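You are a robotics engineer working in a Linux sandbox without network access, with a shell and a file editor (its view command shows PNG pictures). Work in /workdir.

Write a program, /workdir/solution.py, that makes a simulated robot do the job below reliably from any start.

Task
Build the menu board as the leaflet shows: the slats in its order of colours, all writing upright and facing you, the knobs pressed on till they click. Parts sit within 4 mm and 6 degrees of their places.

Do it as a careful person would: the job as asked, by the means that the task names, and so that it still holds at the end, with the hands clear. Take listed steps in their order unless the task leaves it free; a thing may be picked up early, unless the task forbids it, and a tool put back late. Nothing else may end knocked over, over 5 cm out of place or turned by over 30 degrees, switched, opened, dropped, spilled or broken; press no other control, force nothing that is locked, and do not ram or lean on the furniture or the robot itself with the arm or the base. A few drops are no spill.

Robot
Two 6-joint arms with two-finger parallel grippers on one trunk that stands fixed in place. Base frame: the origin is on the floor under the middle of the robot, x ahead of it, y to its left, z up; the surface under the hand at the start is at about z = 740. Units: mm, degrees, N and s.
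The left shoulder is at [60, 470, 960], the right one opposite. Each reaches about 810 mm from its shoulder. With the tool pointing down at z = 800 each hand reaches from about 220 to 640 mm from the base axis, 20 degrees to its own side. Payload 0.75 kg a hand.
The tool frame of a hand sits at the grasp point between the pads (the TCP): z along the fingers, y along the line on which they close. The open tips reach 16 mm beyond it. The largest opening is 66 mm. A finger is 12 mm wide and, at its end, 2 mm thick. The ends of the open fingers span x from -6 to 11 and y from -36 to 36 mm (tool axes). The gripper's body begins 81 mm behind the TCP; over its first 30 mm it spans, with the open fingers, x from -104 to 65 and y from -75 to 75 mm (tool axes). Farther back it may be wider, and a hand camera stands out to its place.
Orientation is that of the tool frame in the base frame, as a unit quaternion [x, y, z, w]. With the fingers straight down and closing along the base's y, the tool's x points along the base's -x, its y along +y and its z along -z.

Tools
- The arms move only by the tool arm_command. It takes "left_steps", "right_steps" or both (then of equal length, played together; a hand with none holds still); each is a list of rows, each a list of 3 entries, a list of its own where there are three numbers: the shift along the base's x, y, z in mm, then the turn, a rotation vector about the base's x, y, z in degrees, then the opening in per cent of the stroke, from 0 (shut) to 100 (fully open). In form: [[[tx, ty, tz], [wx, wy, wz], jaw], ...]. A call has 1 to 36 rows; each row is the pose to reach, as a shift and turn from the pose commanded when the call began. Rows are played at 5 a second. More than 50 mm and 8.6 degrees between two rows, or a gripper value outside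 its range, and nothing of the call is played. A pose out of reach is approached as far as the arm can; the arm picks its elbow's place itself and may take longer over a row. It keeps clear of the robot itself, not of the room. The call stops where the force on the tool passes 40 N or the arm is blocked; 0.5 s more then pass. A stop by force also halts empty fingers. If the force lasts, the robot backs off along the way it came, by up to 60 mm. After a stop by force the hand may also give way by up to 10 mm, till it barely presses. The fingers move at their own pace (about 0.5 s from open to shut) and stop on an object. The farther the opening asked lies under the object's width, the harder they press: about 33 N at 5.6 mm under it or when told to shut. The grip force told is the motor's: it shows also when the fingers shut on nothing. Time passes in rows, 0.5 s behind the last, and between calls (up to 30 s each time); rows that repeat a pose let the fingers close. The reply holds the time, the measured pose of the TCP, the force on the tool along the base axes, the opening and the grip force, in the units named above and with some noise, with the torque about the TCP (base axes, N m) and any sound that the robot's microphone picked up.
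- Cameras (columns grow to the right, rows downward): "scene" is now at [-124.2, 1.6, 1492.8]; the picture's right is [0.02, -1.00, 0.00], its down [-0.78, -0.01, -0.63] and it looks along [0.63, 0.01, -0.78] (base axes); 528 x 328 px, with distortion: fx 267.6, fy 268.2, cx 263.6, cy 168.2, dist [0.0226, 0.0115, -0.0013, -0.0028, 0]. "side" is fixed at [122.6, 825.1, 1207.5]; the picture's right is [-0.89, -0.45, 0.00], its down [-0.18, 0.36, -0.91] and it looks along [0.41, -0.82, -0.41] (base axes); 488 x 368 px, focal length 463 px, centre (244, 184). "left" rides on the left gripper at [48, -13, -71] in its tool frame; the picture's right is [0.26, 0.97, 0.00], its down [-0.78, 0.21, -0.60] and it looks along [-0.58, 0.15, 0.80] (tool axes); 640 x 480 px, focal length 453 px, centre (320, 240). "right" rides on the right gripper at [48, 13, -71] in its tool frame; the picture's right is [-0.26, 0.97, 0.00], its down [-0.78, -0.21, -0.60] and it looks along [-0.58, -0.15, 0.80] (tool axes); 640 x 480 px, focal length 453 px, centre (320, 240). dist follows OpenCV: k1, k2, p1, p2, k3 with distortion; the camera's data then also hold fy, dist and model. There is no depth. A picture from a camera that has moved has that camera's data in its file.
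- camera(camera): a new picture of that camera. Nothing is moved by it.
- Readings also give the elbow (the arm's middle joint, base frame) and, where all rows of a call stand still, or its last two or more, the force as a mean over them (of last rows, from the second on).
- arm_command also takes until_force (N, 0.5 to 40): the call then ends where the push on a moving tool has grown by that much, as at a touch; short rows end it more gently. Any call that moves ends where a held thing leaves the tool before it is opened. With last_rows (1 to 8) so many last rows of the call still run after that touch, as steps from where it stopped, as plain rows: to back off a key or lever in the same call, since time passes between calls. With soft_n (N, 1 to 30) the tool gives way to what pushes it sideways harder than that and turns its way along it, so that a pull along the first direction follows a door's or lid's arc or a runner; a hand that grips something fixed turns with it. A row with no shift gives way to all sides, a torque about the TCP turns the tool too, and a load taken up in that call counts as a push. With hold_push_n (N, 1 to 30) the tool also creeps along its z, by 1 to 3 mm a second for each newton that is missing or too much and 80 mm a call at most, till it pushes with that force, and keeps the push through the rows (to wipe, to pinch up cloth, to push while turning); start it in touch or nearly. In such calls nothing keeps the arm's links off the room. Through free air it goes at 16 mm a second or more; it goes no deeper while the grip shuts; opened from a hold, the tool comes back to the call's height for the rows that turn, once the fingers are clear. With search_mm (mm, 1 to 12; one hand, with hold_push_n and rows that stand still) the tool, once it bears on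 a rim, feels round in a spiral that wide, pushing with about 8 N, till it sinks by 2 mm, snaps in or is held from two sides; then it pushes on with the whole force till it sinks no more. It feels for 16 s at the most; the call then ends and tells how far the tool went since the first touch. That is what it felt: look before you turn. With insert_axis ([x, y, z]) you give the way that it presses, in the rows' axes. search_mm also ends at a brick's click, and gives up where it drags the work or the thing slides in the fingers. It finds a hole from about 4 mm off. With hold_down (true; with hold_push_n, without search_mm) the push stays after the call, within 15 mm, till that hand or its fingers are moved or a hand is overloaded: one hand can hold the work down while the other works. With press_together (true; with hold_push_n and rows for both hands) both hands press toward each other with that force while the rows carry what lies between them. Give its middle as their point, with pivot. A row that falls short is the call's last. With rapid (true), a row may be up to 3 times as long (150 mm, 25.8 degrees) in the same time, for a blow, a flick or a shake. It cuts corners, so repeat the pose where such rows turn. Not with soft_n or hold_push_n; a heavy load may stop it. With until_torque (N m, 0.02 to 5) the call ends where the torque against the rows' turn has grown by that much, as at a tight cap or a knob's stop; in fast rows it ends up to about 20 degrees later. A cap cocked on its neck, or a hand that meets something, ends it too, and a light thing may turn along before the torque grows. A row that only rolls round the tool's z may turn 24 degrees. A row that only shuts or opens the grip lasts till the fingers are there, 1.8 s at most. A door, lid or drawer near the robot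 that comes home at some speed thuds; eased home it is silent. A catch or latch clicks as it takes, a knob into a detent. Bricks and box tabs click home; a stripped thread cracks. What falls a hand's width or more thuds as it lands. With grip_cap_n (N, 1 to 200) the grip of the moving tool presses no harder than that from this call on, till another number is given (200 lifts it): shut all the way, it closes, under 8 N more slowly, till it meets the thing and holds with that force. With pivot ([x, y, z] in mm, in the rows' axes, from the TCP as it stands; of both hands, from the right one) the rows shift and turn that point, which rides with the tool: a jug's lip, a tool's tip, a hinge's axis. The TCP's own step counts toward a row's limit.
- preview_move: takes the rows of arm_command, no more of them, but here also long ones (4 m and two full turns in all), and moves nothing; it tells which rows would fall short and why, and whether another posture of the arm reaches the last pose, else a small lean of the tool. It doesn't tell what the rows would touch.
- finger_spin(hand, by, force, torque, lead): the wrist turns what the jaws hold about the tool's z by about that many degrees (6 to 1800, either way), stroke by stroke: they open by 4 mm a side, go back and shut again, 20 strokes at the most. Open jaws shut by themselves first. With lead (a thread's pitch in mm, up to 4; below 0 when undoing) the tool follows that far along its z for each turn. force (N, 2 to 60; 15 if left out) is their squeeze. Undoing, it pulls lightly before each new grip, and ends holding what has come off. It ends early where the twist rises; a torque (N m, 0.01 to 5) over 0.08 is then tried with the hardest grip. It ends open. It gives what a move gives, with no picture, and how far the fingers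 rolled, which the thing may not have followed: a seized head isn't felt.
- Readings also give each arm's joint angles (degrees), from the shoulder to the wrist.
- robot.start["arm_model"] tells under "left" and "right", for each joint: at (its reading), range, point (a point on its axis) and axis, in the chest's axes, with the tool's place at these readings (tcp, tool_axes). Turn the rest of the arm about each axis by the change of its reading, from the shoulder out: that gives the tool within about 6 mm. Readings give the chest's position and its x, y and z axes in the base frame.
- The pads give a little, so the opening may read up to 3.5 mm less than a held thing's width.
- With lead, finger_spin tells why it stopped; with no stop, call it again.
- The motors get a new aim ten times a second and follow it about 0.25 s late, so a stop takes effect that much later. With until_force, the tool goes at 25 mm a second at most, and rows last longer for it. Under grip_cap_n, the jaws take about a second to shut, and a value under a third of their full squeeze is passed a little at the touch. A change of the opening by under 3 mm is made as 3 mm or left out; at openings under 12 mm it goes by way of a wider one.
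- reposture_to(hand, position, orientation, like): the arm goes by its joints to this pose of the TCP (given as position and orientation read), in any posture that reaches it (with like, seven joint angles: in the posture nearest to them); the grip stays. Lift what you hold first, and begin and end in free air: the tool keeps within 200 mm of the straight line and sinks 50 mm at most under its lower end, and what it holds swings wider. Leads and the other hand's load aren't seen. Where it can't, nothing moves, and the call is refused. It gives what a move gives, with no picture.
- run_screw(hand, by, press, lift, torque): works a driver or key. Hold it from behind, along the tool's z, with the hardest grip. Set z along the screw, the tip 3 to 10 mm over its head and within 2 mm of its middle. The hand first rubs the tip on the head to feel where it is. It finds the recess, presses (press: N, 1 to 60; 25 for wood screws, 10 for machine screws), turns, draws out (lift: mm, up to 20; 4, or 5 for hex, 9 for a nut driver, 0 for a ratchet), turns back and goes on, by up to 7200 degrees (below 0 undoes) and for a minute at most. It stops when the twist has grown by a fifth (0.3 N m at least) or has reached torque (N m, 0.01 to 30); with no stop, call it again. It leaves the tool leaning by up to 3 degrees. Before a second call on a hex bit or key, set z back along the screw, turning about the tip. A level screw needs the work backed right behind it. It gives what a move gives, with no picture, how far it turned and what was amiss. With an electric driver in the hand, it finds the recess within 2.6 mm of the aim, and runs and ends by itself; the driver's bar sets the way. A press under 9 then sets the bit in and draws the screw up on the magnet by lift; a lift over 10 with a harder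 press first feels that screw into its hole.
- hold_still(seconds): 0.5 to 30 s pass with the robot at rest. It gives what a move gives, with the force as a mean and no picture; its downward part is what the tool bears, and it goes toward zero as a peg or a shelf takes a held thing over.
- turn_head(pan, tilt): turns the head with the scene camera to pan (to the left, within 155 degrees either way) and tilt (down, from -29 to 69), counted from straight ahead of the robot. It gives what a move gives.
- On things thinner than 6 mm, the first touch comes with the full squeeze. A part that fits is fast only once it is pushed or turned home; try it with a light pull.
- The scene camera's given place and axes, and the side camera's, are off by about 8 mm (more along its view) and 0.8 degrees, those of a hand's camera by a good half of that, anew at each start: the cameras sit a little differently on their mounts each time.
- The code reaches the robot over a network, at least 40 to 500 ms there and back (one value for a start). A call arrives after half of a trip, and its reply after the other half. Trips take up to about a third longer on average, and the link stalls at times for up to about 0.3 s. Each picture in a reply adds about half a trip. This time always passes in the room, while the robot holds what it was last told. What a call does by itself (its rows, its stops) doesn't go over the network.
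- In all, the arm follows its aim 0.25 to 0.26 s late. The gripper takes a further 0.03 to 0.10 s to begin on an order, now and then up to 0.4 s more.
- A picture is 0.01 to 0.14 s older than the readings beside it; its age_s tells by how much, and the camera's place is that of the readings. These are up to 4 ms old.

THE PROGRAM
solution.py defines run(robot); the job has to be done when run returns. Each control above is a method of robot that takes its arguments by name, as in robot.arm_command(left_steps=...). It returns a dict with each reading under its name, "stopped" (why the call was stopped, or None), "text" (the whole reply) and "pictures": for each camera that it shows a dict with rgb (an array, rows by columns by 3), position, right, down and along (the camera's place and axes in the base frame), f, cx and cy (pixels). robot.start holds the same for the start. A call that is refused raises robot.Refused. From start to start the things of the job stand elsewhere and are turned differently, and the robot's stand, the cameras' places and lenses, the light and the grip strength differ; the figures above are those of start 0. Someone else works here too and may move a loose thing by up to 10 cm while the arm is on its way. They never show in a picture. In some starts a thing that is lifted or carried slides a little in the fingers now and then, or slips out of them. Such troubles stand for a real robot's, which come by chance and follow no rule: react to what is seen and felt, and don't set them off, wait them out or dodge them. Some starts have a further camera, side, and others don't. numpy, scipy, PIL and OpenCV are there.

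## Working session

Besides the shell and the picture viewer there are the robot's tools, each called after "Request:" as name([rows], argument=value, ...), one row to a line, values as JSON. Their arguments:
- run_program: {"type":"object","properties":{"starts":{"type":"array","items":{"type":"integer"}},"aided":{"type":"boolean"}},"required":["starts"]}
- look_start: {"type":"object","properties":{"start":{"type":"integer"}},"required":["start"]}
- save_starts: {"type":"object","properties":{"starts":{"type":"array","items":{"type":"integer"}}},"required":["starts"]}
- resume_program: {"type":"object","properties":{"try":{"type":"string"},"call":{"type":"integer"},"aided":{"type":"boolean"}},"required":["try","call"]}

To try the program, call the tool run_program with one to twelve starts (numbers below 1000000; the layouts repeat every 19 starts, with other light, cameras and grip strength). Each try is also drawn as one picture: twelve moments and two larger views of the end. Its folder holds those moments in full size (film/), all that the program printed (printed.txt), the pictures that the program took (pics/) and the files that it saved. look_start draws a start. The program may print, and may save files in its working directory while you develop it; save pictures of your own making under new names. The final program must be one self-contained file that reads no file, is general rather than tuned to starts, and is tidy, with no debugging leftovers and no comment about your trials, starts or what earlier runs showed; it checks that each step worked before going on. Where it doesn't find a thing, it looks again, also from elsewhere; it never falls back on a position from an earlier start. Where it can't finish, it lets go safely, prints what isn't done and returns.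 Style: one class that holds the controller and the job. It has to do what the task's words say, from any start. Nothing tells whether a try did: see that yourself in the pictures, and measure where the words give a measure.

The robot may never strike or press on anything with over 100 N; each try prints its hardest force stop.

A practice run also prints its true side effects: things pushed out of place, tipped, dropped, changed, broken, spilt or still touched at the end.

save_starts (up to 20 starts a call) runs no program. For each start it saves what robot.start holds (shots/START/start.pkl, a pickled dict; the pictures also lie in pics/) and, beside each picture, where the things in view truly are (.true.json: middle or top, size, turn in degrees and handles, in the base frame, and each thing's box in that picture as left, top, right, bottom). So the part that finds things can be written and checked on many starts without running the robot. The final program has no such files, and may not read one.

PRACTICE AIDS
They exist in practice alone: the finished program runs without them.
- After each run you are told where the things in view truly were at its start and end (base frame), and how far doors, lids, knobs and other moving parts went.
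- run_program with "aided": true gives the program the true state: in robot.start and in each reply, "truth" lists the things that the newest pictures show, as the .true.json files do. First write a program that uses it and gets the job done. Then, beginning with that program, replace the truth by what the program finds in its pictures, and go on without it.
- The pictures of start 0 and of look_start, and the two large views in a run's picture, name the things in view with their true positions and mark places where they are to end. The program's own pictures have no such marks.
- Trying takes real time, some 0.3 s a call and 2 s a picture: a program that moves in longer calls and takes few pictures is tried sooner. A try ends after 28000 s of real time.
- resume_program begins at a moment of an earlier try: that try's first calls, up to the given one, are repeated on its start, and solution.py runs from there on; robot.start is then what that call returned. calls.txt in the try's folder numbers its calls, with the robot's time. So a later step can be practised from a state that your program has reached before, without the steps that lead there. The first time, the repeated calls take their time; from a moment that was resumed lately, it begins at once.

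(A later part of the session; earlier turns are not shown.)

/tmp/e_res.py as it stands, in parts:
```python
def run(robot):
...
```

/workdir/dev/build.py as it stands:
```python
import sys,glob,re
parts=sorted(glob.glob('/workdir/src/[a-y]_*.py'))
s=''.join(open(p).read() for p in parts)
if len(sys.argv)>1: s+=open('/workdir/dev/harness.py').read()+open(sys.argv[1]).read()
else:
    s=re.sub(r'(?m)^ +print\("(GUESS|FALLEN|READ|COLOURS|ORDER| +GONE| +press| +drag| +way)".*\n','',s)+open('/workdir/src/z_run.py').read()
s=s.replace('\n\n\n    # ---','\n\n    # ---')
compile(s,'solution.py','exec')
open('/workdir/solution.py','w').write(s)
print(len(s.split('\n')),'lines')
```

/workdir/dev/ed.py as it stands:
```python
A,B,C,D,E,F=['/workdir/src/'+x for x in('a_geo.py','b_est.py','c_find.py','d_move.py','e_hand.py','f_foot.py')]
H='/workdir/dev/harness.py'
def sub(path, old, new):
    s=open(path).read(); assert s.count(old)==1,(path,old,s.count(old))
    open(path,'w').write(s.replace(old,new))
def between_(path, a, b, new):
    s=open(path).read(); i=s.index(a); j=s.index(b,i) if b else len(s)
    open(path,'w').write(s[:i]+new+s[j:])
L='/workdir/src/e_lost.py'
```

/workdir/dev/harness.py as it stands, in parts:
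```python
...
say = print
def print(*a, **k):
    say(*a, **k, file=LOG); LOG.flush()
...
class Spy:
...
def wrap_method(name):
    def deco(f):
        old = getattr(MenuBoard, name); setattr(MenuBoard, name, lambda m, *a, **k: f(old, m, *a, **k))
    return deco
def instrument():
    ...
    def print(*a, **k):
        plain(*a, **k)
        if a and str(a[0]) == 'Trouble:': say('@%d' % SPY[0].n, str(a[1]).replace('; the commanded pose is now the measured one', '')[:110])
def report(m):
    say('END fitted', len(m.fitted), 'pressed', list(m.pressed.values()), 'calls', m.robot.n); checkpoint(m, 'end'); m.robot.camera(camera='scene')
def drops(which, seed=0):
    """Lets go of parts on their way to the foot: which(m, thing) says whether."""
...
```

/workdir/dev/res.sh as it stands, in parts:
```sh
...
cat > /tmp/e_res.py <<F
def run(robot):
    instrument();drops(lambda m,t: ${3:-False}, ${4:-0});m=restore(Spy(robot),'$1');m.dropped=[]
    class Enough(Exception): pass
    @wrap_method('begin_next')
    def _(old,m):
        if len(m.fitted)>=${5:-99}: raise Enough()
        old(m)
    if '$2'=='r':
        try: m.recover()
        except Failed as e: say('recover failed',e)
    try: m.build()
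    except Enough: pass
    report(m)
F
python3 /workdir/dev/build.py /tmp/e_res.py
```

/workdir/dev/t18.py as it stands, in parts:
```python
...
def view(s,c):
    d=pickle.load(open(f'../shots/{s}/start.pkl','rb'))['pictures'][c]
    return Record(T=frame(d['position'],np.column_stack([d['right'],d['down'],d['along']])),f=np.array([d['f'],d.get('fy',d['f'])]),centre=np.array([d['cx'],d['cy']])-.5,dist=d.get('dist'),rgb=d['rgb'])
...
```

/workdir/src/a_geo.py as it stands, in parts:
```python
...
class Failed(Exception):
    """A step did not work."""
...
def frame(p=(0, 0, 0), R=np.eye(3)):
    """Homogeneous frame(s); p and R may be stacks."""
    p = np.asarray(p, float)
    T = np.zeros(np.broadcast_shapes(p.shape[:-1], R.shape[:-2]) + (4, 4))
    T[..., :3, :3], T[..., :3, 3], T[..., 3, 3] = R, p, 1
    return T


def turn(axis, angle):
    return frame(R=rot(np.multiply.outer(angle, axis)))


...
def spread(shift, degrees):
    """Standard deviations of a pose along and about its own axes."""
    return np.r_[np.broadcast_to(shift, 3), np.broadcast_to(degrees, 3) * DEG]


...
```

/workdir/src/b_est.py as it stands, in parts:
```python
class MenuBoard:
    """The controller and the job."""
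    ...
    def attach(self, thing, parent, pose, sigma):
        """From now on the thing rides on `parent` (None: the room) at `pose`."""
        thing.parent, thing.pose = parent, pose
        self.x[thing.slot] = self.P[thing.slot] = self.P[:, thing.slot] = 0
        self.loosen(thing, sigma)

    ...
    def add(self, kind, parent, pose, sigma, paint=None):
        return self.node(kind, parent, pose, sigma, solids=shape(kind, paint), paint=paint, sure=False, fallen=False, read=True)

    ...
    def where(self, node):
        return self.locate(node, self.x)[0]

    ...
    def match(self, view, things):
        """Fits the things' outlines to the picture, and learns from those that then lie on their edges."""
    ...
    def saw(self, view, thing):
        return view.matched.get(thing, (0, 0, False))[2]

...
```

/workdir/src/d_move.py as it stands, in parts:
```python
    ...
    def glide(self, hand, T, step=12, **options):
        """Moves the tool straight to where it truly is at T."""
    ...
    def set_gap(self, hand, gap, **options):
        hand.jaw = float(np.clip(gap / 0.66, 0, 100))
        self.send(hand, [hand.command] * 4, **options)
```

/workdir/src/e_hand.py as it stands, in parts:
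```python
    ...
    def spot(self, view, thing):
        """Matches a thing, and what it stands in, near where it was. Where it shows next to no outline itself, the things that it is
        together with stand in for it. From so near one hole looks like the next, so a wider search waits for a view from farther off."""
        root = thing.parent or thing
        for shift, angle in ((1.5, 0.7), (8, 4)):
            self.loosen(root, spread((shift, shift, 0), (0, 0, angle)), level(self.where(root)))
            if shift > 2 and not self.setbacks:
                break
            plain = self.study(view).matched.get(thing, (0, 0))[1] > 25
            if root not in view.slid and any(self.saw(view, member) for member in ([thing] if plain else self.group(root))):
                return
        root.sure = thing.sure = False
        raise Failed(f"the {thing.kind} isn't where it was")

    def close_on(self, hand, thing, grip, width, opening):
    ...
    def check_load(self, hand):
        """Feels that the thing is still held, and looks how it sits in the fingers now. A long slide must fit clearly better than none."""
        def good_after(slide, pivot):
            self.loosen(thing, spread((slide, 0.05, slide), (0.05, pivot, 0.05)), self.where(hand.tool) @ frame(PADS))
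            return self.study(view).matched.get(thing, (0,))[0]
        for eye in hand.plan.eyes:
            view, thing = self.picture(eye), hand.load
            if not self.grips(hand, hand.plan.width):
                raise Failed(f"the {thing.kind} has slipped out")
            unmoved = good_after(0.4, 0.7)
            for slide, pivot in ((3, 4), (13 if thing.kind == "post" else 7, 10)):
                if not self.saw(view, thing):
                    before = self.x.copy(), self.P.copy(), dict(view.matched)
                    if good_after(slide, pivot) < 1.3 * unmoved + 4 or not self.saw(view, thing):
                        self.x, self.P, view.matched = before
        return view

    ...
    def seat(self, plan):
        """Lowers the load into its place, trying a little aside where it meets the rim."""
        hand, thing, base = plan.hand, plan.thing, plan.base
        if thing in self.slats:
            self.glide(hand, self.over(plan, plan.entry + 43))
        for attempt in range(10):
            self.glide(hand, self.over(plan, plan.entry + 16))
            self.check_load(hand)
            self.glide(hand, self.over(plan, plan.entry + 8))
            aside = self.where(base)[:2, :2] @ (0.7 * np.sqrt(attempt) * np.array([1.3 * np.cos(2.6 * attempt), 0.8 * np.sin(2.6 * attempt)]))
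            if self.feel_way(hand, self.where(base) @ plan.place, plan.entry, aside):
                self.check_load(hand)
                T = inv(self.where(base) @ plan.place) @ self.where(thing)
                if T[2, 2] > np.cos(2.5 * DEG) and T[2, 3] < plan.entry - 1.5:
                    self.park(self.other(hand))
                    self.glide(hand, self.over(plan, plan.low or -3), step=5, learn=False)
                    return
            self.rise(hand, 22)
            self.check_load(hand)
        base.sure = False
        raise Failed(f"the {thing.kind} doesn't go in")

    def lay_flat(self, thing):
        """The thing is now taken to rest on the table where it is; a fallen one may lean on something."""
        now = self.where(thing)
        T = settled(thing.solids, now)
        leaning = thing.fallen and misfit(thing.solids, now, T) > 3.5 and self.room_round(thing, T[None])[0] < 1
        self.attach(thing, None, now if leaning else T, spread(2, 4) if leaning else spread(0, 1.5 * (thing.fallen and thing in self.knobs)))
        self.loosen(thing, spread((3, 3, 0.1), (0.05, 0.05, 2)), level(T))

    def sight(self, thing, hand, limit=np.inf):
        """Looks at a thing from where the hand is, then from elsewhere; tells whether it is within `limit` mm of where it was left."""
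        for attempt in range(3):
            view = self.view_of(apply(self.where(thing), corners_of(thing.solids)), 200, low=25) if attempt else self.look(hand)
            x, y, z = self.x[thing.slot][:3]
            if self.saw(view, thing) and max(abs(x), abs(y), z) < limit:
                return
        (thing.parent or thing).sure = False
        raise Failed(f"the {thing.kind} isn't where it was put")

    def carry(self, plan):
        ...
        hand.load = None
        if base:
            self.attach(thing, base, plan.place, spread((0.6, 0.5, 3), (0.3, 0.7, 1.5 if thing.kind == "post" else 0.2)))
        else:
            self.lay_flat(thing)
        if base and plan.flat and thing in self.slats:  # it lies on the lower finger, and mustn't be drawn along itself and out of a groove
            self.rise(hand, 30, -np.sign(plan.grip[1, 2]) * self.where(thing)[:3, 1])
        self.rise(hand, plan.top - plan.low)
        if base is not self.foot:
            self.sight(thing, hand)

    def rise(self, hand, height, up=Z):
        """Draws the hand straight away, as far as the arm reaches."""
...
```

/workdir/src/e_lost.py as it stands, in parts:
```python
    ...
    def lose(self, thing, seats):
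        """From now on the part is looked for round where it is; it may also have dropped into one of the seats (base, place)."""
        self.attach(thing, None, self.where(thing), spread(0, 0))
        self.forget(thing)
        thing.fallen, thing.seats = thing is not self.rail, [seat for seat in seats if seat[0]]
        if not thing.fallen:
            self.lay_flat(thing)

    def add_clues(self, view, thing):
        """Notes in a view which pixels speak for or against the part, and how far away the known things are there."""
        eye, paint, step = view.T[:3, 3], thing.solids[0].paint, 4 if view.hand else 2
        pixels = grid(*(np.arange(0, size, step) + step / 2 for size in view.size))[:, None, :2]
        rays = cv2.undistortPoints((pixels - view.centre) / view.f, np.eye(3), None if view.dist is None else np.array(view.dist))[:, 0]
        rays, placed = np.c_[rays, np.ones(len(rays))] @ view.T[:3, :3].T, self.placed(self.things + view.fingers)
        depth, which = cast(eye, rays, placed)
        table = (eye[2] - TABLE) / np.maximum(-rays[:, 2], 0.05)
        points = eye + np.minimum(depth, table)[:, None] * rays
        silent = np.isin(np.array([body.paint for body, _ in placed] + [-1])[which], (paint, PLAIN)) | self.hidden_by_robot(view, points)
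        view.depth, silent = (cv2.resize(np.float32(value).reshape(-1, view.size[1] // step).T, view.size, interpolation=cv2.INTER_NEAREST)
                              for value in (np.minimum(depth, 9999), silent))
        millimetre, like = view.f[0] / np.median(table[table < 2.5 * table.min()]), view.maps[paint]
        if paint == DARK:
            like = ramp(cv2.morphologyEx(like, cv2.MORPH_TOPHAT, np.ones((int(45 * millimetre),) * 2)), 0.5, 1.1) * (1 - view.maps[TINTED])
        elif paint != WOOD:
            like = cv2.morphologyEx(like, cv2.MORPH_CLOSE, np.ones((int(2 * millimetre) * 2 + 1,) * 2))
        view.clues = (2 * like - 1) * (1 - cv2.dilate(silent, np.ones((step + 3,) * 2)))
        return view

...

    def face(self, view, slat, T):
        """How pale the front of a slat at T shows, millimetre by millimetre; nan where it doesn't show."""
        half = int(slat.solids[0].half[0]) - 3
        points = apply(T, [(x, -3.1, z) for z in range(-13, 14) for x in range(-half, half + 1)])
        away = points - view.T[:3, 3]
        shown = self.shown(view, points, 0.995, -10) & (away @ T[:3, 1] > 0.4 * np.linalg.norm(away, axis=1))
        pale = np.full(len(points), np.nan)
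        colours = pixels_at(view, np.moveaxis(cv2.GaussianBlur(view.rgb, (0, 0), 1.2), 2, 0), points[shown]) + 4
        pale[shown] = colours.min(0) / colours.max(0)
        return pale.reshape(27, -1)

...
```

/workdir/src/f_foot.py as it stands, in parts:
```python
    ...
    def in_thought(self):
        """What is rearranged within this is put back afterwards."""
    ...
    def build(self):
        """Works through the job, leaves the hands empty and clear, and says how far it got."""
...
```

```bash
cd /workdir; python3 - <<'E'
exec(open('/workdir/dev/ed.py').read())
sub(C,"""        if not self.saw(view, thing):
            return False
        if thing is self.leaflet:""","""        if thing in self.posts:
            return self.tell_attitude(thing, view)
        if not self.saw(view, thing):
            return False
        if thing is self.leaflet:""")
sub(L,"""    def face(self, view, slat, T):""","""    def tell_attitude(self, post, view):
        \"\"\"Turns the estimate of a fallen post end for end, or a quarter round, as its outline fits best; tells whether that is clear.\"\"\"
        def fit(flip):
            self.attach(post, None, self.where(post) @ frame(-8.6 * Z) @ flip @ frame(8.6 * Z), spread(0, 0))
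            self.lay_flat(post)
            self.match(view, [post])
            good, count, _ = view.matched.get(post, (0, 0, False))
            return good / max(count, 50)
        flips, scores = [flip @ turn(Z, roll) for flip in self.FLIPS[:2] for roll in (0, np.pi / 2)], []
        for flip in flips:
            with self.in_thought():
                scores.append(fit(flip))
        print("READ post", np.array(scores))
        return fit(flips[np.argmax(scores)]) > max(0.8, sorted(scores)[-2] + 0.06)

    def face(self, view, slat, T):""")
sub(L,"""    def add_clues(self, view, thing):""","""    def miss(self, thing):
        \"\"\"Fails the step because the thing isn't in its place. A part that is missed time and again is taken to have fallen.\"\"\"
        thing.sure = (thing.parent or thing).sure = False
        if self.setbacks > 2 and thing in self.parts and thing is not self.rail:
            self.lose(thing, [(thing.parent, thing.pose)])
        raise Failed(f"the {thing.kind} isn't where it should be")

    def add_clues(self, view, thing):""")
sub(E,"""        root.sure = thing.sure = False
        raise Failed(f"the {thing.kind} isn't where it was")
""","""        self.miss(thing)
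""")
sub(E,"""        (thing.parent or thing).sure = False
        raise Failed(f"the {thing.kind} isn't where it was put")
""","""        self.miss(thing)
""")
sub(E,"""        if base is not self.foot:
            self.sight(thing, hand)
""","""        if base is not self.foot:
            thing.sure = not thing.fallen
            self.sight(thing, hand)
""")
E
python3 - <<'E'
import glob,re,collections
c=collections.Counter()
for f in glob.glob('/workdir/runs/0[34]*/log.txt'):
    if '043' in f or int(f.split('/')[3][:3])<35: continue
    n=0;k=None
    for l in open(f):
        if l.startswith(('FIT','ASIDE')): k=l.split()[1];n=0
        if l.startswith('   feel'): n+=1
        if l.startswith('   est') and n: c[k,n]+=1;n=0
print(sorted(c.items()))
E
grep -n "sure" src/*.py | cut -c1-170
```

```text
[(('dish', 1), 86), (('dish', 2), 1), (('knob', 1), 54), (('knob', 2), 4), (('knob', 3), 2), (('post', 1), 57), (('post', 2), 7), (('post', 3), 2), (('post', 5), 1), (('price', 1), 85), (('price', 2), 1), (('rail', 1), 19), (('rail', 2), 1)]
src/b_est.py:63:        return self.node(kind, parent, pose, sigma, solids=shape(kind, paint), paint=paint, sure=False, fallen=False, read=True)
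src/c_find.py:29:            member.sure = False
src/c_find.py:114:                member.sure = member.sure or self.saw(view, member)
src/c_find.py:115:            return all(member.sure for member in self.group(thing)[1:])
src/c_find.py:158:            if thing in self.things and view.hand and not thing.sure:
src/c_find.py:159:                thing.sure = self.confirm(thing, view)
src/c_find.py:168:            doubtful = next((thing for thing in self.wanted() if thing in self.things and not thing.sure), None)
src/c_find.py:174:                if not doubtful.sure and misses[doubtful] % (1 if doubtful.kind == "knob" else 3) == 0:
src/c_find.py:179:            elif all(thing.sure for thing in self.wanted()):
src/c_find.py:183:                likely = cdist(self.PATCHES, [self.where(thing)[:3, 3] for thing in self.wanted() if not thing.sure]).min(1) < 120
src/c_find.py:188:        raise Failed("not found: " + ", ".join(thing.kind for thing in self.wanted() if not thing.sure))
src/e_hand.py:162:        base.sure = False
src/e_hand.py:212:            thing.sure = not thing.fallen
src/e_lost.py:14:        thing.sure = (thing.parent or thing).sure = False
src/f_foot.py:72:            self.foot.sure = False
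```

```bash
cd /workdir; python3 - <<'E'
exec(open('/workdir/dev/ed.py').read())
sub(E,"for attempt in range(10):","for attempt in range(7):")
s=open(H).read()
s+='''

class Enough(BaseException): pass
def cap(n):
    @wrap_method('take_reading')
    def _(old, m, r):
        old(m, r)
        if m.robot.n > n: raise Enough()
def early_drops(which, seed=0):
    """Lets go of parts just after they have been lifted."""
    rng = np.random.default_rng(seed)
    @wrap_method('rise')
    def _(old, m, h, height, up=Z):
        t = h.load
        if not hasattr(m, 'dropped'): m.dropped = []
        if t and height == 45 and h.plan.base is m.foot and t not in m.dropped and which(m, t):
            m.dropped.append(t); old(m, h, 38); m.glide(h, frame((*rng.normal(0, 4, 2), 5)) @ m.where(h.tool), learn=False)
            say('@%d DROP %s at %s' % (m.robot.n, t.kind, m.where(t)[:3, 3].round()))
            m.set_gap(h, h.gap + 8); m.set_gap(h, 0); raise Failed('dropped on purpose')
        return old(m, h, height, up)
'''
open(H,'w').write(s)
open('/workdir/dev/e14.py','w').write('''def run(robot):
    seed=int(robot.start['pictures']['scene']['rgb'].sum())%100000;rng=np.random.default_rng(seed)
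    early=[int(rng.choice([3,5,7,9])),int(rng.choice([4,6,8,10])),12+int(rng.integers(2))]+[2]*(seed%2)
    say('plan',early)
    def once(n):
        done=set()
        def f(m,t):
            k=len(m.fitted)
            if k in n and k not in done: done.add(k);return True
            return False
        return f
    instrument();cap(1200);drops(once([14]),seed);early_drops(once(early),seed);m=MenuBoard(Spy(robot))
    try: m.build()
    except Enough: say('CAP')
    report(m)
''')
E
python3 dev/build.py dev/e14.py; cat dev/t27.py
```

```text
2227 lines
exec(open('mock.py').read())
def simulate(m,im,fit=False):
    try:
      for it in range(16):
        mv=m.next_move()
        if not mv: break
        f,p=mv
        if f.__name__=='drag':
            poses=[st.pose for st in itertools.takewhile(lambda st: st.pinch,p[2:])];print('   drag',p[1].pinch.hand.name,'skew',p[1].pinch.skew,len(poses),np.array(poses[-1])/(1,1,DEG))
            for q in poses: poly(im,on_table(*q,15),m.foot.solids,(120,180,230))
            poly(im,on_table(*q,15),m.foot.solids,(0,60,140))
            m.attach(m.foot,None,on_table(*(np.array(poses[-1])+np.random.normal(0,1,3)*(2,2,.8*DEG)),15),spread(0,0))
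        elif f.__name__=='fetch':
            print('   fetch',p.hand.name,p.shift,show(p.grip),'skew %.0f'%(np.arcsin(p.grip[2,1])/DEG));m.attach(m.rail,None,frame(p.shift)@m.where(m.rail),spread(0,0));poly(im,m.where(m.rail),m.rail.solids,(255,200,0))
        else:
            print('   aside',p.thing.kind,p.hand.name,'cost %.0f'%p.cost,show(p.place),show(p.grip));m.attach(p.thing,None,p.place,spread(0,0));poly(im,p.place,p.thing.solids,(255,0,255))
    except Failed as e: print('FAILED',e)
    poly(im,m.where(m.foot),m.foot.solids,(0,0,255))
if sys.argv[0].endswith('t27.py'):
  ims=[]
  for s in sys.argv[2:]:
    m=load(int(s)) if s.isdigit() else restore(Fake(),s);print('LAYOUT',s,'front %.0f'%m.front);t0=time.time();im=draw(m,str(s))
    simulate(m,im);ims.append(im);print('   time %.0f'%(time.time()-t0),flush=True)
    save(ims,sys.argv[1],4)
```

Request:
run_program(starts=[67,68,69,70], aided=true)

```text
start 67: the program ran to its end; ended at 1729 s after 633 calls; force stops 0; side effects: none; picture: runs/044_start67/film.png
truly, at the start (base frame, mm): menu board foot middle [540.0, -105.0, 755.0], turned -180.0 degrees; grooved post middle [405.0, -319.0, 839.0], turned -92.0 degrees; grooved post middle [485.0, -323.0, 839.0], turned -92.0 degrees; grooved post middle [565.0, -326.0, 839.0], turned -92.0 degrees; dish slat middle [597.0, 310.0, 761.0], turned -99.0 degrees; dish slat middle [478.0, 329.0, 761.0], turned -99.0 degrees; dish slat middle [656.0, 300.0, 761.0], turned -99.0 degrees; dish slat middle [538.0, 319.0, 761.0], turned -99.0 degrees; price slat middle [464.0, -210.0, 761.0], turned -91.0 degrees; price slat middle [584.0, -211.0, 761.0], turned -91.0 degrees; price slat middle [404.0, -209.0, 761.0], turned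 -91.0 degrees; price slat middle [524.0, -210.0, 761.0], turned -91.0 degrees; top rail middle [528.0, 134.0, 753.0], turned 159.0 degrees; post knob middle [639.0, -233.0, 753.0], turned 158.0 degrees; post knob middle [310.0, -369.0, 753.0], turned 33.0 degrees; post knob middle [312.0, -196.0, 753.0], turned 65.0 degrees
truly, at the end (base frame, mm): menu board foot middle [364.0, 13.0, 755.0], turned -91.0 degrees; grooved post middle [363.0, -31.0, 843.0], turned -91.0 degrees; grooved post middle [483.0, -323.0, 839.0], turned -92.0 degrees; grooved post middle [366.0, 138.0, 843.0], turned -91.0 degrees; dish slat middle [597.0, 310.0, 761.0], turned -99.0 degrees; dish slat middle [478.0, 329.0, 761.0], turned -99.0 degrees; dish slat middle [656.0, 300.0, 761.0], turned -99.0 degrees; dish slat middle [538.0, 319.0, 761.0], turned -99.0 degrees; price slat middle [464.0, -210.0, 761.0], turned -91.0 degrees; price slat middle [584.0, -211.0, 761.0], turned -91.0 degrees; price slat middle [404.0, -209.0, 761.0], turned -91.0 degrees; price slat middle [524.0, -210.0, 761.0], turned -91.0 degrees; top rail middle [470.0, 455.0, 753.0], turned -171.0 degrees; post knob middle [639.0, -233.0, 753.0], turned 158.0 degrees; post knob middle [310.0, -369.0, 753.0], turned 33.0 degrees; post knob middle [312.0, -196.0, 753.0], turned 65.0 degrees
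plan [7, 4, 13, 2]
@273 DROP post at [ 497. -314.  880.]
@275 dropped on purpose
@327 the post that slipped out can't be found
@378 the post that slipped out can't be found
@428 the post that slipped out can't be found
@480 the post that slipped out can't be found
@530 the post that slipped out can't be found
@581 the post that slipped out can't be found
@631 the post that slipped out can't be found
END fitted 2 pressed [] calls 632

start 68: the program ran to its end; ended at 1359 s after 706 calls; force stops 0; side effects: none; picture: runs/044_start68/film.png
truly, at the start (base frame, mm): menu board foot middle [455.0, 41.0, 755.0], turned -83.0 degrees; grooved post middle [273.0, -311.0, 839.0], turned -118.0 degrees; grooved post middle [344.0, -348.0, 839.0], turned -118.0 degrees; grooved post middle [415.0, -385.0, 839.0], turned -118.0 degrees; dish slat middle [364.0, 296.0, 761.0], turned -94.0 degrees; dish slat middle [245.0, 305.0, 761.0], turned -94.0 degrees; dish slat middle [424.0, 292.0, 761.0], turned -94.0 degrees; dish slat middle [305.0, 300.0, 761.0], turned -94.0 degrees; price slat middle [423.0, -208.0, 761.0], turned -86.0 degrees; price slat middle [542.0, -199.0, 761.0], turned -86.0 degrees; price slat middle [363.0, -213.0, 761.0], turned -86.0 degrees; price slat middle [483.0, -204.0, 761.0], turned -86.0 degrees; top rail middle [296.0, 17.0, 753.0], turned 90.0 degrees; post knob middle [286.0, -225.0, 753.0], turned -89.0 degrees; post knob middle [221.0, -68.0, 753.0], turned 93.0 degrees; post knob middle [356.0, -77.0, 753.0], turned -38.0 degrees
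truly, at the end (base frame, mm): menu board foot middle [444.0, 17.0, 755.0], turned -91.0 degrees; grooved post middle [443.0, -107.0, 843.0], turned 89.0 degrees; grooved post middle [444.0, -29.0, 843.0], turned 90.0 degrees; grooved post middle [445.0, 140.0, 843.0], turned -91.0 degrees; dish slat middle [444.0, 55.0, 786.0], turned -90.0 degrees; dish slat middle [445.0, 57.0, 818.0], turned -90.0 degrees; dish slat middle [345.0, 151.0, 743.0], turned -77.0 degrees; dish slat middle [302.0, 301.0, 761.0], turned -94.0 degrees; price slat middle [444.0, -67.0, 786.0], turned -90.0 degrees; price slat middle [443.0, -69.0, 818.0], turned -90.0 degrees; price slat middle [357.0, -215.0, 761.0], turned -85.0 degrees; price slat middle [477.0, -206.0, 761.0], turned -86.0 degrees; top rail middle [296.0, 17.0, 753.0], turned 90.0 degrees; post knob middle [286.0, -225.0, 753.0], turned -89.0 degrees; post knob middle [221.0, -68.0, 753.0], turned 93.0 degrees; post knob middle [356.0, -77.0, 753.0], turned -38.0 degrees
plan [7, 4, 13]
@237 DROP price at [ 421. -215.  795.]
@239 dropped on purpose
@391 DROP dish at [423. 294. 804.]
@393 dropped on purpose
@462 the dish isn't where it should be
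@477 the dish isn't where it should be
@493 the dish isn't where it should be
@508 the dish isn't where it should be
@670 no way to fit the dish
@675 no way to fit the dish
@680 no way to fit the dish
@685 no way to fit the dish
@690 no way to fit the dish
@695 no way to fit the dish
@700 no way to fit the dish
@705 no way to fit the dish
END fitted 7 pressed [] calls 705

start 69: the program ran to its end; ended at 1427 s after 945 calls; force stops 0; side effects: none; picture: runs/044_start69/film.png
truly, at the start (base frame, mm): menu board foot middle [523.0, -32.0, 755.0], turned 77.0 degrees; grooved post middle [433.0, -418.0, 839.0], turned -87.0 degrees; grooved post middle [513.0, -413.0, 839.0], turned -87.0 degrees; grooved post middle [593.0, -409.0, 839.0], turned -87.0 degrees; dish slat middle [403.0, 265.0, 761.0], turned -65.0 degrees; dish slat middle [294.0, 215.0, 761.0], turned -65.0 degrees; dish slat middle [457.0, 290.0, 761.0], turned -65.0 degrees; dish slat middle [348.0, 240.0, 761.0], turned -65.0 degrees; price slat middle [408.0, -303.0, 761.0], turned -99.0 degrees; price slat middle [527.0, -320.0, 761.0], turned -99.0 degrees; price slat middle [349.0, -294.0, 761.0], turned -99.0 degrees; price slat middle [467.0, -312.0, 761.0], turned -99.0 degrees; top rail middle [302.0, -48.0, 753.0], turned -116.0 degrees; post knob middle [286.0, -406.0, 753.0], turned -127.0 degrees; post knob middle [273.0, -455.0, 753.0], turned 111.0 degrees; post knob middle [252.0, -342.0, 753.0], turned -110.0 degrees
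truly, at the end (base frame, mm): menu board foot middle [408.0, 1.0, 755.0], turned -90.0 degrees; grooved post middle [407.0, 125.0, 843.0], turned -89.0 degrees; grooved post middle [408.0, -44.0, 843.0], turned -90.0 degrees; grooved post middle [409.0, -123.0, 843.0], turned -90.0 degrees; dish slat middle [408.0, 41.0, 786.0], turned -89.0 degrees; dish slat middle [408.0, 41.0, 818.0], turned -89.0 degrees; dish slat middle [408.0, 41.0, 849.0], turned -89.0 degrees; dish slat middle [408.0, 41.0, 881.0], turned -89.0 degrees; price slat middle [409.0, -83.0, 786.0], turned -89.0 degrees; price slat middle [409.0, -83.0, 818.0], turned -89.0 degrees; price slat middle [409.0, -82.0, 849.0], turned -89.0 degrees; price slat middle [409.0, -83.0, 881.0], turned -89.0 degrees; top rail middle [408.0, 0.0, 912.0], turned -90.0 degrees; post knob middle [409.0, -123.0, 938.0], turned 152.0 degrees; post knob middle [408.0, -44.0, 938.0], turned -20.0 degrees; post knob middle [407.0, 125.0, 938.0], turned 162.0 degrees
plan [7, 10, 12]
@458 DROP dish at [460. 304. 802.]
@460 dropped on purpose
@607 DROP price at [ 455. -308.  797.]
@609 dropped on purpose
@749 DROP knob at [ 275. -411.  795.]
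@751 dropped on purpose
END fitted 15 pressed [True, True, True] calls 944

start 70: the program ran to its end; ended at 2517 s after 1203 calls; force stops 0; side effects: menu knob1 on the floor; picture: runs/044_start70/film.png
truly, at the start (base frame, mm): menu board foot middle [496.0, 82.0, 755.0], turned -141.0 degrees; grooved post middle [349.0, -331.0, 839.0], turned -87.0 degrees; grooved post middle [429.0, -327.0, 839.0], turned -87.0 degrees; grooved post middle [509.0, -323.0, 839.0], turned -87.0 degrees; dish slat middle [399.0, 356.0, 761.0], turned -73.0 degrees; dish slat middle [284.0, 321.0, 761.0], turned -73.0 degrees; dish slat middle [456.0, 374.0, 761.0], turned -73.0 degrees; dish slat middle [342.0, 338.0, 761.0], turned -73.0 degrees; price slat middle [434.0, -148.0, 761.0], turned -82.0 degrees; price slat middle [553.0, -131.0, 761.0], turned -82.0 degrees; price slat middle [375.0, -156.0, 761.0], turned -82.0 degrees; price slat middle [494.0, -139.0, 761.0], turned -82.0 degrees; top rail middle [307.0, 58.0, 753.0], turned 89.0 degrees; post knob middle [250.0, -7.0, 753.0], turned 163.0 degrees; post knob middle [257.0, 70.0, 753.0], turned 140.0 degrees; post knob middle [459.0, -447.0, 753.0], turned -38.0 degrees
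truly, at the end (base frame, mm): menu board foot middle [404.0, 52.0, 755.0], turned -91.0 degrees; grooved post middle [406.0, 176.0, 843.0], turned -91.0 degrees; grooved post middle [402.0, -72.0, 843.0], turned 89.0 degrees; grooved post middle [404.0, 7.0, 843.0], turned 89.0 degrees; dish slat middle [405.0, 91.0, 786.0], turned -91.0 degrees; dish slat middle [405.0, 91.0, 818.0], turned -91.0 degrees; dish slat middle [404.0, 91.0, 849.0], turned -90.0 degrees; dish slat middle [405.0, 91.0, 881.0], turned -91.0 degrees; price slat middle [402.0, -33.0, 786.0], turned -91.0 degrees; price slat middle [403.0, -32.0, 818.0], turned -92.0 degrees; price slat middle [403.0, -33.0, 849.0], turned -92.0 degrees; price slat middle [403.0, -33.0, 881.0], turned -91.0 degrees; top rail middle [404.0, 51.0, 912.0], turned -91.0 degrees; post knob middle [250.0, -7.0, 753.0], turned 163.0 degrees; post knob middle [726.0, 190.0, 11.0], turned -142.0 degrees; post knob middle [459.0, -447.0, 753.0], turned -38.0 degrees
plan [3, 10, 12, 2]
@240 DROP post at [ 426. -324.  876.]
@242 dropped on purpose
@375 DROP dish at [406. 357. 800.]
@377 dropped on purpose
@671 DROP price at [ 479. -141.  798.]
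@673 dropped on purpose
@776 DROP knob at [248.  67. 791.]
@778 dropped on purpose
@834 the knob that slipped out can't be found
@949 not found: knob
@1058 not found: knob
@1171 not found: knob
CAP
END fitted 12 pressed [] calls 1202
```

```bash
cd /workdir; for s in 67 68 69 70; do echo == $s; grep -v "inch\|    look\|feel" runs/044_start$s/log.txt | cut -c1-200 | awk '/dropped on purpose/{p=24} p>0{print; p--}' ; done | head -230
```

```text
== 67
Trouble: dropped on purpose
RECOVER call 275
FALLEN post [ 491.4 -318.   832.5] yaw 62.7 tilt 172.2 0.02 [0.04]
FALLEN post [ 494.3 -314.8  833. ] yaw -113.1 tilt 178.4 0.01 [0.05 0.01]
FALLEN post [ 500.5 -315.7  832.8] yaw -106.3 tilt 174.0 0.01 [ 0.04 -0.01  0.05]
FALLEN post [ 499.3 -317.4  833. ] yaw 73.3 tilt 175.0 0.01 [ 0.04 -0.01  0.06  0.05]
FALLEN post [ 498.4 -317.   833. ] yaw 73.1 tilt 177.4 0.01 [0.04 0.01 0.04 0.06 0.02]
FALLEN post [ 497.1 -313.   833. ] yaw 81.9 tilt 179.1 0.01 [0.04 0.01 0.03 0.06 0.01 0.  ]
FALLEN post [ 492.9 -313.6  833. ] yaw 67.7 tilt 175.9 0.0 [0.03 0.01 0.04 0.03 0.02 0.   0.  ]
FALLEN post [ 497.7 -314.   833. ] yaw 78.2 tilt 177.5 0.0 [ 0.05  0.    0.05  0.05  0.01  0.   -0.   -0.  ]
FALLEN post [ 496.  -312.6  833. ] yaw 93.6 tilt 176.5 0.0 [ 0.04  0.01  0.05  0.04  0.02  0.   -0.    0.01  0.02]
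FALLEN post [ 497.8 -315.4  833. ] yaw -94.4 tilt 178.7 -0.0 [ 0.04  0.03  0.04  0.05  0.02  0.    0.    0.    0.02 -0.  ]
FALLEN post [ 498.1 -314.3  833.1] yaw 89.6 tilt 177.9 -0.0 [0.04 0.   0.05 0.06 0.01 0.   0.   0.01 0.   0.   0.  ]
FALLEN post [ 497.  -314.1  833. ] yaw 83.8 tilt 178.5 -0.0 [ 0.05  0.    0.04  0.06  0.02  0.   -0.    0.    0.02 -0.    0.    0.03]
FALLEN post [ 497.4 -314.5  833. ] yaw 87.8 tilt 178.3 -0.0 [ 0.04  0.01  0.05  0.04  0.02  0.   -0.    0.01  0.02  0.    0.    0.03  0.  ]
FALLEN post [ 496.8 -314.4  833. ] yaw 86.3 tilt 178.9 0.0 [ 0.05  0.    0.05  0.06  0.02  0.   -0.    0.    0.01  0.    0.    0.03  0.    0.05]
Trouble: the post that slipped out can't be found
RECOVER call 327
FALLEN post [ 495.9 -316.6  834.1] yaw 71.7 tilt 176.6 0.02 [0.03]
FALLEN post [ 494.6 -313.2  833. ] yaw 74.2 tilt 176.5 0.01 [0.01 0.03]
FALLEN post [ 493.8 -310.4  832.9] yaw 87.3 tilt 175.6 0.01 [0.02 0.02 0.04]
FALLEN post [ 496.3 -313.1  833. ] yaw 91.6 tilt 177.7 0.01 [0.02 0.02 0.04 0.05]
FALLEN post [ 495.4 -313.6  833. ] yaw 88.3 tilt 178.2 0.02 [0.03 0.02 0.03 0.05 0.07]
FALLEN post [ 496.  -314.1  833. ] yaw 87.9 tilt 179.7 0.02 [0.04 0.01 0.04 0.05 0.07 0.02]
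== 68
Trouble: dropped on purpose
RECOVER call 239
FALLEN price [ 420.5 -212.7  773.1] yaw -80.3 tilt 39.6 -0.03 [0.06]
FALLEN price [ 420.9 -214.4  771.3] yaw -85.4 tilt 5.1 0.02 [0.07 0.12]
FALLEN price [ 421.2 -213.9  770.3] yaw -84.6 tilt 4.5 0.03 [0.06 0.12 0.08]
FALLEN price [ 421.  -213.3  770.7] yaw -86.6 tilt 176.4 0.04 [0.07 0.12 0.09 0.09]
ADOPT call 258 price [ 421.  -213.3  770.7] yaw -86.6 tilt 3.6 up [0.03 0.06 1.  ] on None true [ 417. -216.  771.] yaw -85 tilt 0
READ price [  nan -0.07   nan  0.  ]
FIT price call 262 t 451 right cost 41 low 72 grip [-1.2  0.  20.9] yaw -0.0 tilt 170.0
READ price [0.8   nan 0.31  nan]
   est [447.1 -65.9 786.6] yaw -90.5 tilt 0.1 true [443. -68. 908.] yaw -91 tilt 1 | foot [447.9  18.6 755.5] yaw -90.5 tilt 0.1 true [444.  17. 755.] yaw -91 tilt 0
FIT dish call 308 t 524 left cost 23 low 13 grip [ 2.1  0.  20.7] yaw 180.0 tilt 175.0
   est [448.3  58.2 818.4] yaw -90.5 tilt 0.1 true [444.  55. 786.] yaw -90 tilt 0 | foot [447.8  18.6 755.4] yaw -90.5 tilt 0.1 true [444.  17. 755.] yaw -91 tilt 0
FIT price call 342 t 575 right cost 21 low 40 grip [ 3.9  0.  20.2] yaw 180.0 tilt 175.0
   est [447.2 -65.2 818.6] yaw -90.5 tilt 0.1 true [444. -67. 786.] yaw -90 tilt 0 | foot [447.8  19.1 755.4] yaw -90.5 tilt 0.1 true [444.  17. 755.] yaw -91 tilt 0
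FIT dish call 378 t 624 left cost 1 low 0 grip [-4.7  0.  19.8] yaw -0.0 tilt 170.0
   est [422.3 293.5 804.5] yaw -94.3 tilt 0.7 true [421. 292. 761.] yaw -94 tilt 0 | foot [447.8  19.  755.4] yaw -90.5 tilt 0.1 true [444.  17. 755.] yaw -91 tilt 0
Trouble: dropped on purpose
RECOVER call 393
FALLEN dish [479.1 291.2 745.4] yaw 93.4 tilt 82.0 0.28 [0.32]
FALLEN dish [480.2 291.9 743.2] yaw 93.0 tilt 89.6 0.3 [0.32 0.35]
ADOPT call 406 dish [480.2 291.9 743. ] yaw -87.0 tilt 90.0 up [-0.  1. -0.] on None true [477. 289. 743.] yaw -87 tilt 90
READ dish [ nan 0.05  nan 0.04]
FIT dish call 410 t 687 left cost 73 low 42 grip [-26.3  14.    0. ] yaw -126.0 tilt 90.0
READ dish [0.91  nan 0.27  nan]
   est [448.2  58.  850.7] yaw -90.4 tilt 0.1 true [445.  57. 818.] yaw -91 tilt 0 | foot [447.8  18.6 755.7] yaw -90.4 tilt 0.1 true [444.  17. 755.] yaw -91 tilt 0
Trouble: the dish isn't where it should be
RECOVER call 462
Trouble: the dish isn't where it should be
RECOVER call 477
Trouble: the dish isn't where it should be
RECOVER call 493
Trouble: the dish isn't where it should be
RECOVER call 508
FALLEN dish [361.   58.  744.2] yaw 104.1 tilt 93.7 0.33 [0.38]
FALLEN dish [360.8  58.1 744.3] yaw -76.0 tilt 85.6 0.35 [0.38 0.39]
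ADOPT call 527 dish [360.8  58.1 743. ] yaw -76.0 tilt 90.0 up [-0.  1.  0.] on None true [358.  56. 743.] yaw -76 tilt 90
READ dish [ nan 0.08  nan 0.03]
RAKE call 531 left [ -6.21 -23.18   0.03] [357.6  56.6 763.5] yaw 30.0 tilt 180.0 from [360.7  58.4 743. ] yaw -76.3 tilt 90.0
FALLEN dish [358.8  36.  744.3] yaw 104.3 tilt 93.5 0.3 [0.33]
FALLEN dish [358.9  36.1 743.5] yaw -75.7 tilt 89.6 0.29 [0.33 0.27]
== 69
Trouble: dropped on purpose
RECOVER call 460
FALLEN dish [461.6 301.6 772.1] yaw -65.7 tilt 179.0 0.1 [0.1]
FALLEN dish [461.2 301.1 772.4] yaw -65.7 tilt 179.2 0.09 [0.11 0.08]
ADOPT call 473 dish [461.2 301.1 772.4] yaw -65.7 tilt 0.8 up [-0.01 -0.01  1.  ] on None true [461. 299. 771.] yaw -65 tilt 0
READ dish [nan nan nan nan]
READ dish [nan nan nan nan]
READ dish [0.94  nan 0.31  nan]
FIT dish call 484 t 767 left cost 4 low 0 grip [-4.7  0.  19.8] yaw -0.0 tilt 170.0
   est [406.7  40.8 850.4] yaw -89.8 tilt 0.0 true [407.  41. 818.] yaw -90 tilt 0 | foot [406.8   1.3 755.4] yaw -89.8 tilt 0.0 true [408.   1. 755.] yaw -90 tilt 0
FIT price call 521 t 812 right cost 3 low 5 grip [-2.1  0.  20.7] yaw -0.0 tilt 175.0
   est [407.1 -83.2 850.5] yaw -89.8 tilt 0.0 true [409. -84. 818.] yaw -89 tilt 0 | foot [406.8   1.3 755.5] yaw -89.8 tilt 0.0 true [408.   1. 755.] yaw -90 tilt 0
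FIT dish call 557 t 861 left cost 1 low 0 grip [-3.9  0.  20.2] yaw -0.0 tilt 175.0
   est [406.8  40.8 882.5] yaw -89.8 tilt 0.0 true [408.  40. 911.] yaw -89 tilt 1 | foot [406.8   1.3 755.5] yaw -89.8 tilt 0.0 true [408.   1. 755.] yaw -90 tilt 0
FIT price call 594 t 911 right cost 0 low 0 grip [ 3.   0.  20.5] yaw 180.0 tilt 180.0
   est [ 456.2 -307.6  798.3] yaw -98.4 tilt 1.3 true [ 462. -311.  761.] yaw -98 tilt 0 | foot [406.8   1.3 755.5] yaw -89.8 tilt 0.0 true [408.   1. 755.] yaw -90 tilt 0
Trouble: dropped on purpose
RECOVER call 609
FALLEN price [ 479.8 -331.8  755. ] yaw -100.3 tilt 62.9 0.11 [0.24]
FALLEN price [ 483.2 -330.   749.1] yaw 77.0 tilt 113.2 0.14 [0.25 0.22]
ADOPT call 622 price [ 483.2 -330.   749.1] yaw -103.0 tilt 66.8 up [0.   0.92 0.39] on None true [ 482. -329.  754.] yaw -103 tilt 111
READ price [ nan 0.84  nan 0.53]
ASIDE price call 626 t 970 right cost 64 low 9 grip [ 22.  -14.5   0. ] yaw 0.0 tilt 90.0
   est [ 288.3 -148.5  743. ] yaw -87.9 tilt 90.0 true [ 291. -149.  743.] yaw -88 tilt 90 | foot [406.9   1.4 755.6] yaw -89.8 tilt 0.0 true [408.   1. 755.] yaw -90 tilt 0
READ price [0.88  nan 0.54  nan]
FIT price call 652 t 1008 right cost 35 low 15 grip [ -4.5 -14.6   0. ] yaw -9.0 tilt 90.0
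   est [407.3 -83.1 882.6] yaw -89.8 tilt 0.0 true [409. -82. 909.] yaw -90 tilt 0 | foot [406.9   1.4 755.6] yaw -89.8 tilt 0.0 true [408.   1. 755.] yaw -90 tilt 0
FIT rail call 700 t 1075 left cost 8 low 0 grip [ 1.2  0.  12.4] yaw 180.0 tilt 170.0
   est [407.    1.4 912.6] yaw -89.8 tilt 0.0 true [407.   1. 942.] yaw -90 tilt 1 | foot [406.9   1.4 755.6] yaw -89.8 tilt 0.0 true [408.   1. 755.] yaw -90 tilt 0
FIT knob call 736 t 1121 right cost 14 low 0 grip [-4.1  0.  12.6] yaw 180.0 tilt 140.0
   est [ 273.5 -410.8  795.2] yaw -94.2 tilt 0.7 true [ 286. -406.  753.] yaw -127 tilt 0 | foot [406.9   1.4 755.6] yaw -89.8 tilt 0.1 true [408.   1. 755.] yaw -90 tilt 0
Trouble: dropped on purpose
RECOVER call 751
FALLEN knob [ 266.9 -409.5  751.8] yaw -100.7 tilt 96.4 0.17 [0.18]
FALLEN knob [ 266.7 -409.2  751.4] yaw -105.4 tilt 85.4 0.19 [0.17 0.23]
ADOPT call 764 knob [ 266.7 -409.2  751.2] yaw -104.3 tilt 90.0 up [ 0.  1. -0.] on None true [ 269. -407.  751.] yaw -104 tilt 87
FIT knob call 768 t 1176 right cost 18 low 0 grip [ 2.1  3.6 12.6] yaw 60.0 tilt 140.0
   UNSEEN 782 knob
   est [406.7 125.4 938.6] yaw -179.8 tilt 0.1 true [405. 126. 943.] yaw 165 tilt 4 | foot [406.9   1.3 755.6] yaw -89.8 tilt 0.1 true [408.   1. 755.] yaw -90 tilt 0
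PRESS call 815
   press 1 [0. 0. 0.] [2.5, -4.6, 4.6] 
   press 2 [-0.34  0.01 -2.2 ] [3.1, -3.6, 7.1] 
   press 3 [ 0.65 -2.14 -2.11] [2.5, -3.7, 8.9] 
   press 4 [ 0.49 -0.74 -1.95] [-1.0, 0.6, 9.5] 
   press 5 [-0.41  0.34 -2.35] [-1.3, 1.1, 11.1] 
   [828 arm_command] heard: snap
   press 6 [-0.24  0.87 -2.36] [-3.9, 2.3, 14.3] snap
FIT knob call 831 t 1262 right cost 6 low 0 grip [-0.3 -1.2 13.4] yaw 75.0 tilt 170.0
   est [407.2 -43.6 938.7] yaw 135.2 tilt 0.1 true [409. -44. 943.] yaw -19 tilt 1 | foot [406.9   1.3 755.7] yaw -89.8 tilt 0.1 true [408.   1. 755.] yaw -90 tilt 0
PRESS call 865
   press 1 [0. 0. 0.] [4.9, 5.8, 4.2] 
   press 2 [0.07 0.95 0.02] [3.3, 4.4, 6.1] 
   press 3 [ 0.12  1.53 -0.06] [4.6, 4.1, 7.9] 
   press 4 [-0.84  1.7  -0.2 ] [3.5, 3.1, 9.7] 
   press 5 [-0.92  1.24 -0.26] [-0.6, -1.3, 8.4] 
== 70
Trouble: dropped on purpose
RECOVER call 242
FIT post call 247 t 474 right cost 3 low 0 grip [ 1.2  0.  36.4] yaw 180.0 tilt 170.0
   SLID 250 post [-0.54 -0.31 18.51] [-0.14  1.43 -0.06] gap 22.7
   SLID 327 post [-0.28  0.03 -0.15] [ 0.05  2.18 -0.06] gap 22.7
   est [403.  -70.5 843.1] yaw 89.3 tilt 0.1 true [401. -72. 858.] yaw 89 tilt 1 | foot [404.5  53.6 755.3] yaw -90.7 tilt 0.1 true [404.  52. 755.] yaw -91 tilt 0
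FIT dish call 362 t 594 left cost 23 low 32 grip [-20.3   0.   20.9] yaw -0.0 tilt 165.0
   est [406.6 357.1 800.3] yaw -72.9 tilt 0.3 true [399. 356. 761.] yaw -73 tilt 0 | foot [404.5  53.6 755.3] yaw -90.7 tilt 0.1 true [404.  52. 755.] yaw -91 tilt 0
Trouble: dropped on purpose
RECOVER call 377
FALLEN dish [406.8 355.1 776.7] yaw -73.1 tilt 168.9 0.06 [0.08]
FALLEN dish [406.  357.7 778. ] yaw 108.3 tilt 10.0 0.06 [0.07 0.07]
ADOPT call 390 dish [406.  357.7 778. ] yaw -71.7 tilt 10.0 up [-0.09  0.15  0.98] on None true [406. 354. 771.] yaw -73 tilt 0
READ dish [nan nan nan nan]
READ dish [nan nan nan nan]
READ dish [0.93  nan 0.38  nan]
FIT dish call 400 t 670 left cost 26 low 32 grip [-20.3   0.   20.9] yaw -0.0 tilt 165.0
   est [405.1  93.1 786.4] yaw -90.7 tilt 0.1 true [404.  93. 909.] yaw -91 tilt 1 | foot [404.6  53.6 755.4] yaw -90.7 tilt 0.1 true [404.  52. 755.] yaw -91 tilt 0
FIT price call 439 t 735 right cost 37 low 72 grip [ 3.9  0.  20.2] yaw 180.0 tilt 175.0
   est [403.5 -30.9 786.2] yaw -90.7 tilt 0.1 true [403. -33. 909.] yaw -91 tilt 0 | foot [404.6  53.7 755.4] yaw -90.7 tilt 0.1 true [404.  52. 755.] yaw -91 tilt 0
FIT dish call 474 t 792 left cost 7 low 0 grip [-20.3   0.   20.9] yaw -0.0 tilt 165.0
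   est [405.1  93.1 818.4] yaw -90.7 tilt 0.1 true [405.  92. 786.] yaw -91 tilt 0 | foot [404.6  53.7 755.4] yaw -90.7 tilt 0.1 true [404.  52. 755.] yaw -91 tilt 0
FIT price call 509 t 850 right cost 21 low 40 grip [-1.2  0.  20.9] yaw -0.0 tilt 170.0
   est [403.5 -30.9 818.2] yaw -90.7 tilt 0.1 true [402. -33. 786.] yaw -91 tilt 0 | foot [404.6  53.7 755.4] yaw -90.7 tilt 0.1 true [404.  52. 755.] yaw -91 tilt 0
FIT dish call 547 t 912 left cost 0 low 0 grip [ 3.   0.  20.5] yaw 180.0 tilt 180.0
   est [405.1  93.  850.4] yaw -90.7 tilt 0.1 true [405.  91. 818.] yaw -91 tilt 0 | foot [404.6  53.7 755.4] yaw -90.7 tilt 0.1 true [404.  52. 755.] yaw -91 tilt 0
FIT price call 584 t 968 right cost 3 low 5 grip [ 3.9  0.  20.2] yaw 180.0 tilt 175.0
   est [403.6 -30.9 850.3] yaw -90.7 tilt 0.1 true [403. -32. 818.] yaw -92 tilt 0 | foot [404.6  53.7 755.4] yaw -90.7 tilt 0.1 true [404.  52. 755.] yaw -91 tilt 0
FIT dish call 620 t 1021 left cost 0 low 0 grip [ 3.9  0.  20.2] yaw 180.0 tilt 175.0
   est [405.1  93.  882.4] yaw -90.7 tilt 0.1 true [404.  91. 910.] yaw -91 tilt 0 | foot [404.6  53.7 755.4] yaw -90.7 tilt 0.1 true [404.  52. 755.] yaw -91 tilt 0
FIT price call 658 t 1077 right cost 1 low 0 grip [ 3.9  0.  20.2] yaw 180.0 tilt 175.0
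   est [ 478.7 -140.6  798.5] yaw -82.3 tilt 0.6 true [ 490. -141.  761.] yaw -82 tilt 0 | foot [404.6  53.7 755.4] yaw -90.7 tilt 0.1 true [404.  52. 755.] yaw -91 tilt 0
Trouble: dropped on purpose
RECOVER call 673
FALLEN price [ 479.9 -144.1  774.2] yaw 93.2 tilt 25.8 0.05 [0.08]
FALLEN price [ 481.5 -142.6  767.2] yaw 100.4 tilt 172.0 0.1 [0.09 0.26]
ADOPT call 686 price [ 481.5 -142.6  767.2] yaw -79.6 tilt 8.0 up [-0.03  0.14  0.99] on None true [ 477. -145.  771.] yaw -80 tilt 0
READ price [nan nan nan nan]
READ price [0.82  nan 0.5   nan]
FIT price call 694 t 1152 right cost 4 low 0 grip [ 3.9  0.  20.2] yaw 180.0 tilt 175.0
   est [403.6 -30.8 882.4] yaw -90.8 tilt 0.0 true [403. -32. 912.] yaw -91 tilt 0 | foot [404.7  53.7 755.5] yaw -90.8 tilt 0.0 true [404.  52. 755.] yaw -91 tilt 0
FIT rail call 729 t 1203 left cost 2 low 0 grip [ 1.2  0.  12.4] yaw 180.0 tilt 170.0
   est [404.8  53.7 912.5] yaw -90.8 tilt 0.0 true [404.  51. 944.] yaw -91 tilt 0 | foot [404.7  53.7 755.5] yaw -90.8 tilt 0.0 true [404.  52. 755.] yaw -91 tilt 0
FIT knob call 764 t 1260 left cost 0 low 0 grip [ 0.  3. 13.] yaw -90.0 tilt 180.0
   [777 arm_command] heard: thud, thud, thud
   est [249.   65.8 792.4] yaw -95.2 tilt 0.6 true [257.  70. 753.] yaw 140 tilt 0 | foot [404.7  53.7 755.5] yaw -90.8 tilt 0.1 true [404.  52. 755.] yaw -91 tilt 0
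Trouble: dropped on purpose
RECOVER call 778
FALLEN knob [197.4  86.5 750.9] yaw 120.3 tilt 87.0 -0.0 [0.]
FALLEN knob [197.1 135.6 755.2] yaw -28.7 tilt 60.7 -0.0 [-0.  0.]
   [795 hold_still] the right upper arm leant on something, up to 4 N
FALLEN knob [ 200.8 -181.9  753.6] yaw 165.5 tilt 117.0 0.01 [0.   0.   0.08]
   [797 arm_command] the right upper arm leant on something, up to 4 N
FALLEN knob [ 206.1 -180.3  754. ] yaw 9.6 tilt 77.6 0.01 [0.   0.   0.07 0.  ]
FALLEN knob [200.3 102.3 751.5] yaw -25.9 tilt 96.8 0.0 [0.   0.   0.   0.   0.02]
FALLEN knob [196.1  28.9 751.3] yaw -66.7 tilt 90.6 0.0 [-0.06  0.    0.    0.   -0.03  0.12]
FALLEN knob [397.4  52.  750.8] yaw -86.7 tilt 86.9 -0.0 [0. 0. 0. 0. 0. 0. 0.]
FALLEN knob [407.5 124.2 750.9] yaw 167.8 tilt 87.1 -0.0 [0. 0. 0. 0. 0. 0. 0. 0.]
FALLEN knob [380.1  90.6 750.9] yaw 94.3 tilt 87.0 -0.0 [0. 0. 0. 0. 0. 0. 0. 0. 0.]
FALLEN knob [407.9  53.  750.8] yaw -153.6 tilt 86.9 -0.0 [0. 0. 0. 0. 0. 0. 0. 0. 0. 0.]
FALLEN knob [380.2  34.5 750.8] yaw 18.0 tilt 86.9 -0.0 [0. 0. 0. 0. 0. 0. 0. 0. 0. 0. 0.]
FALLEN knob [384.9  62.2 750.9] yaw -59.3 tilt 87.0 -0.0 [0. 0. 0. 0. 0. 0. 0. 0. 0. 0. 0. 0.]
FALLEN knob [398.9  51.7 750.8] yaw -98.1 tilt 86.9 -0.0 [0. 0. 0. 0. 0. 0. 0. 0. 0. 0. 0. 0. 0.]
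FALLEN knob [385.6  25.  750.8] yaw -176.1 tilt 86.9 -0.0 [0. 0. 0. 0. 0. 0. 0. 0. 0. 0. 0. 0. 0. 0.]
Trouble: the knob that slipped out can't be found
RECOVER call 834
GUESS knob [0] 0 0
GUESS knob [0.37 0.31 0.24 0.23] [210. 118.] -100
GUESS knob [0.41 0.34 0.33 0.25] [210.  90.] -100
GUESS knob [0.11 0.11 0.09 0.07] [458.  18.] -100
```

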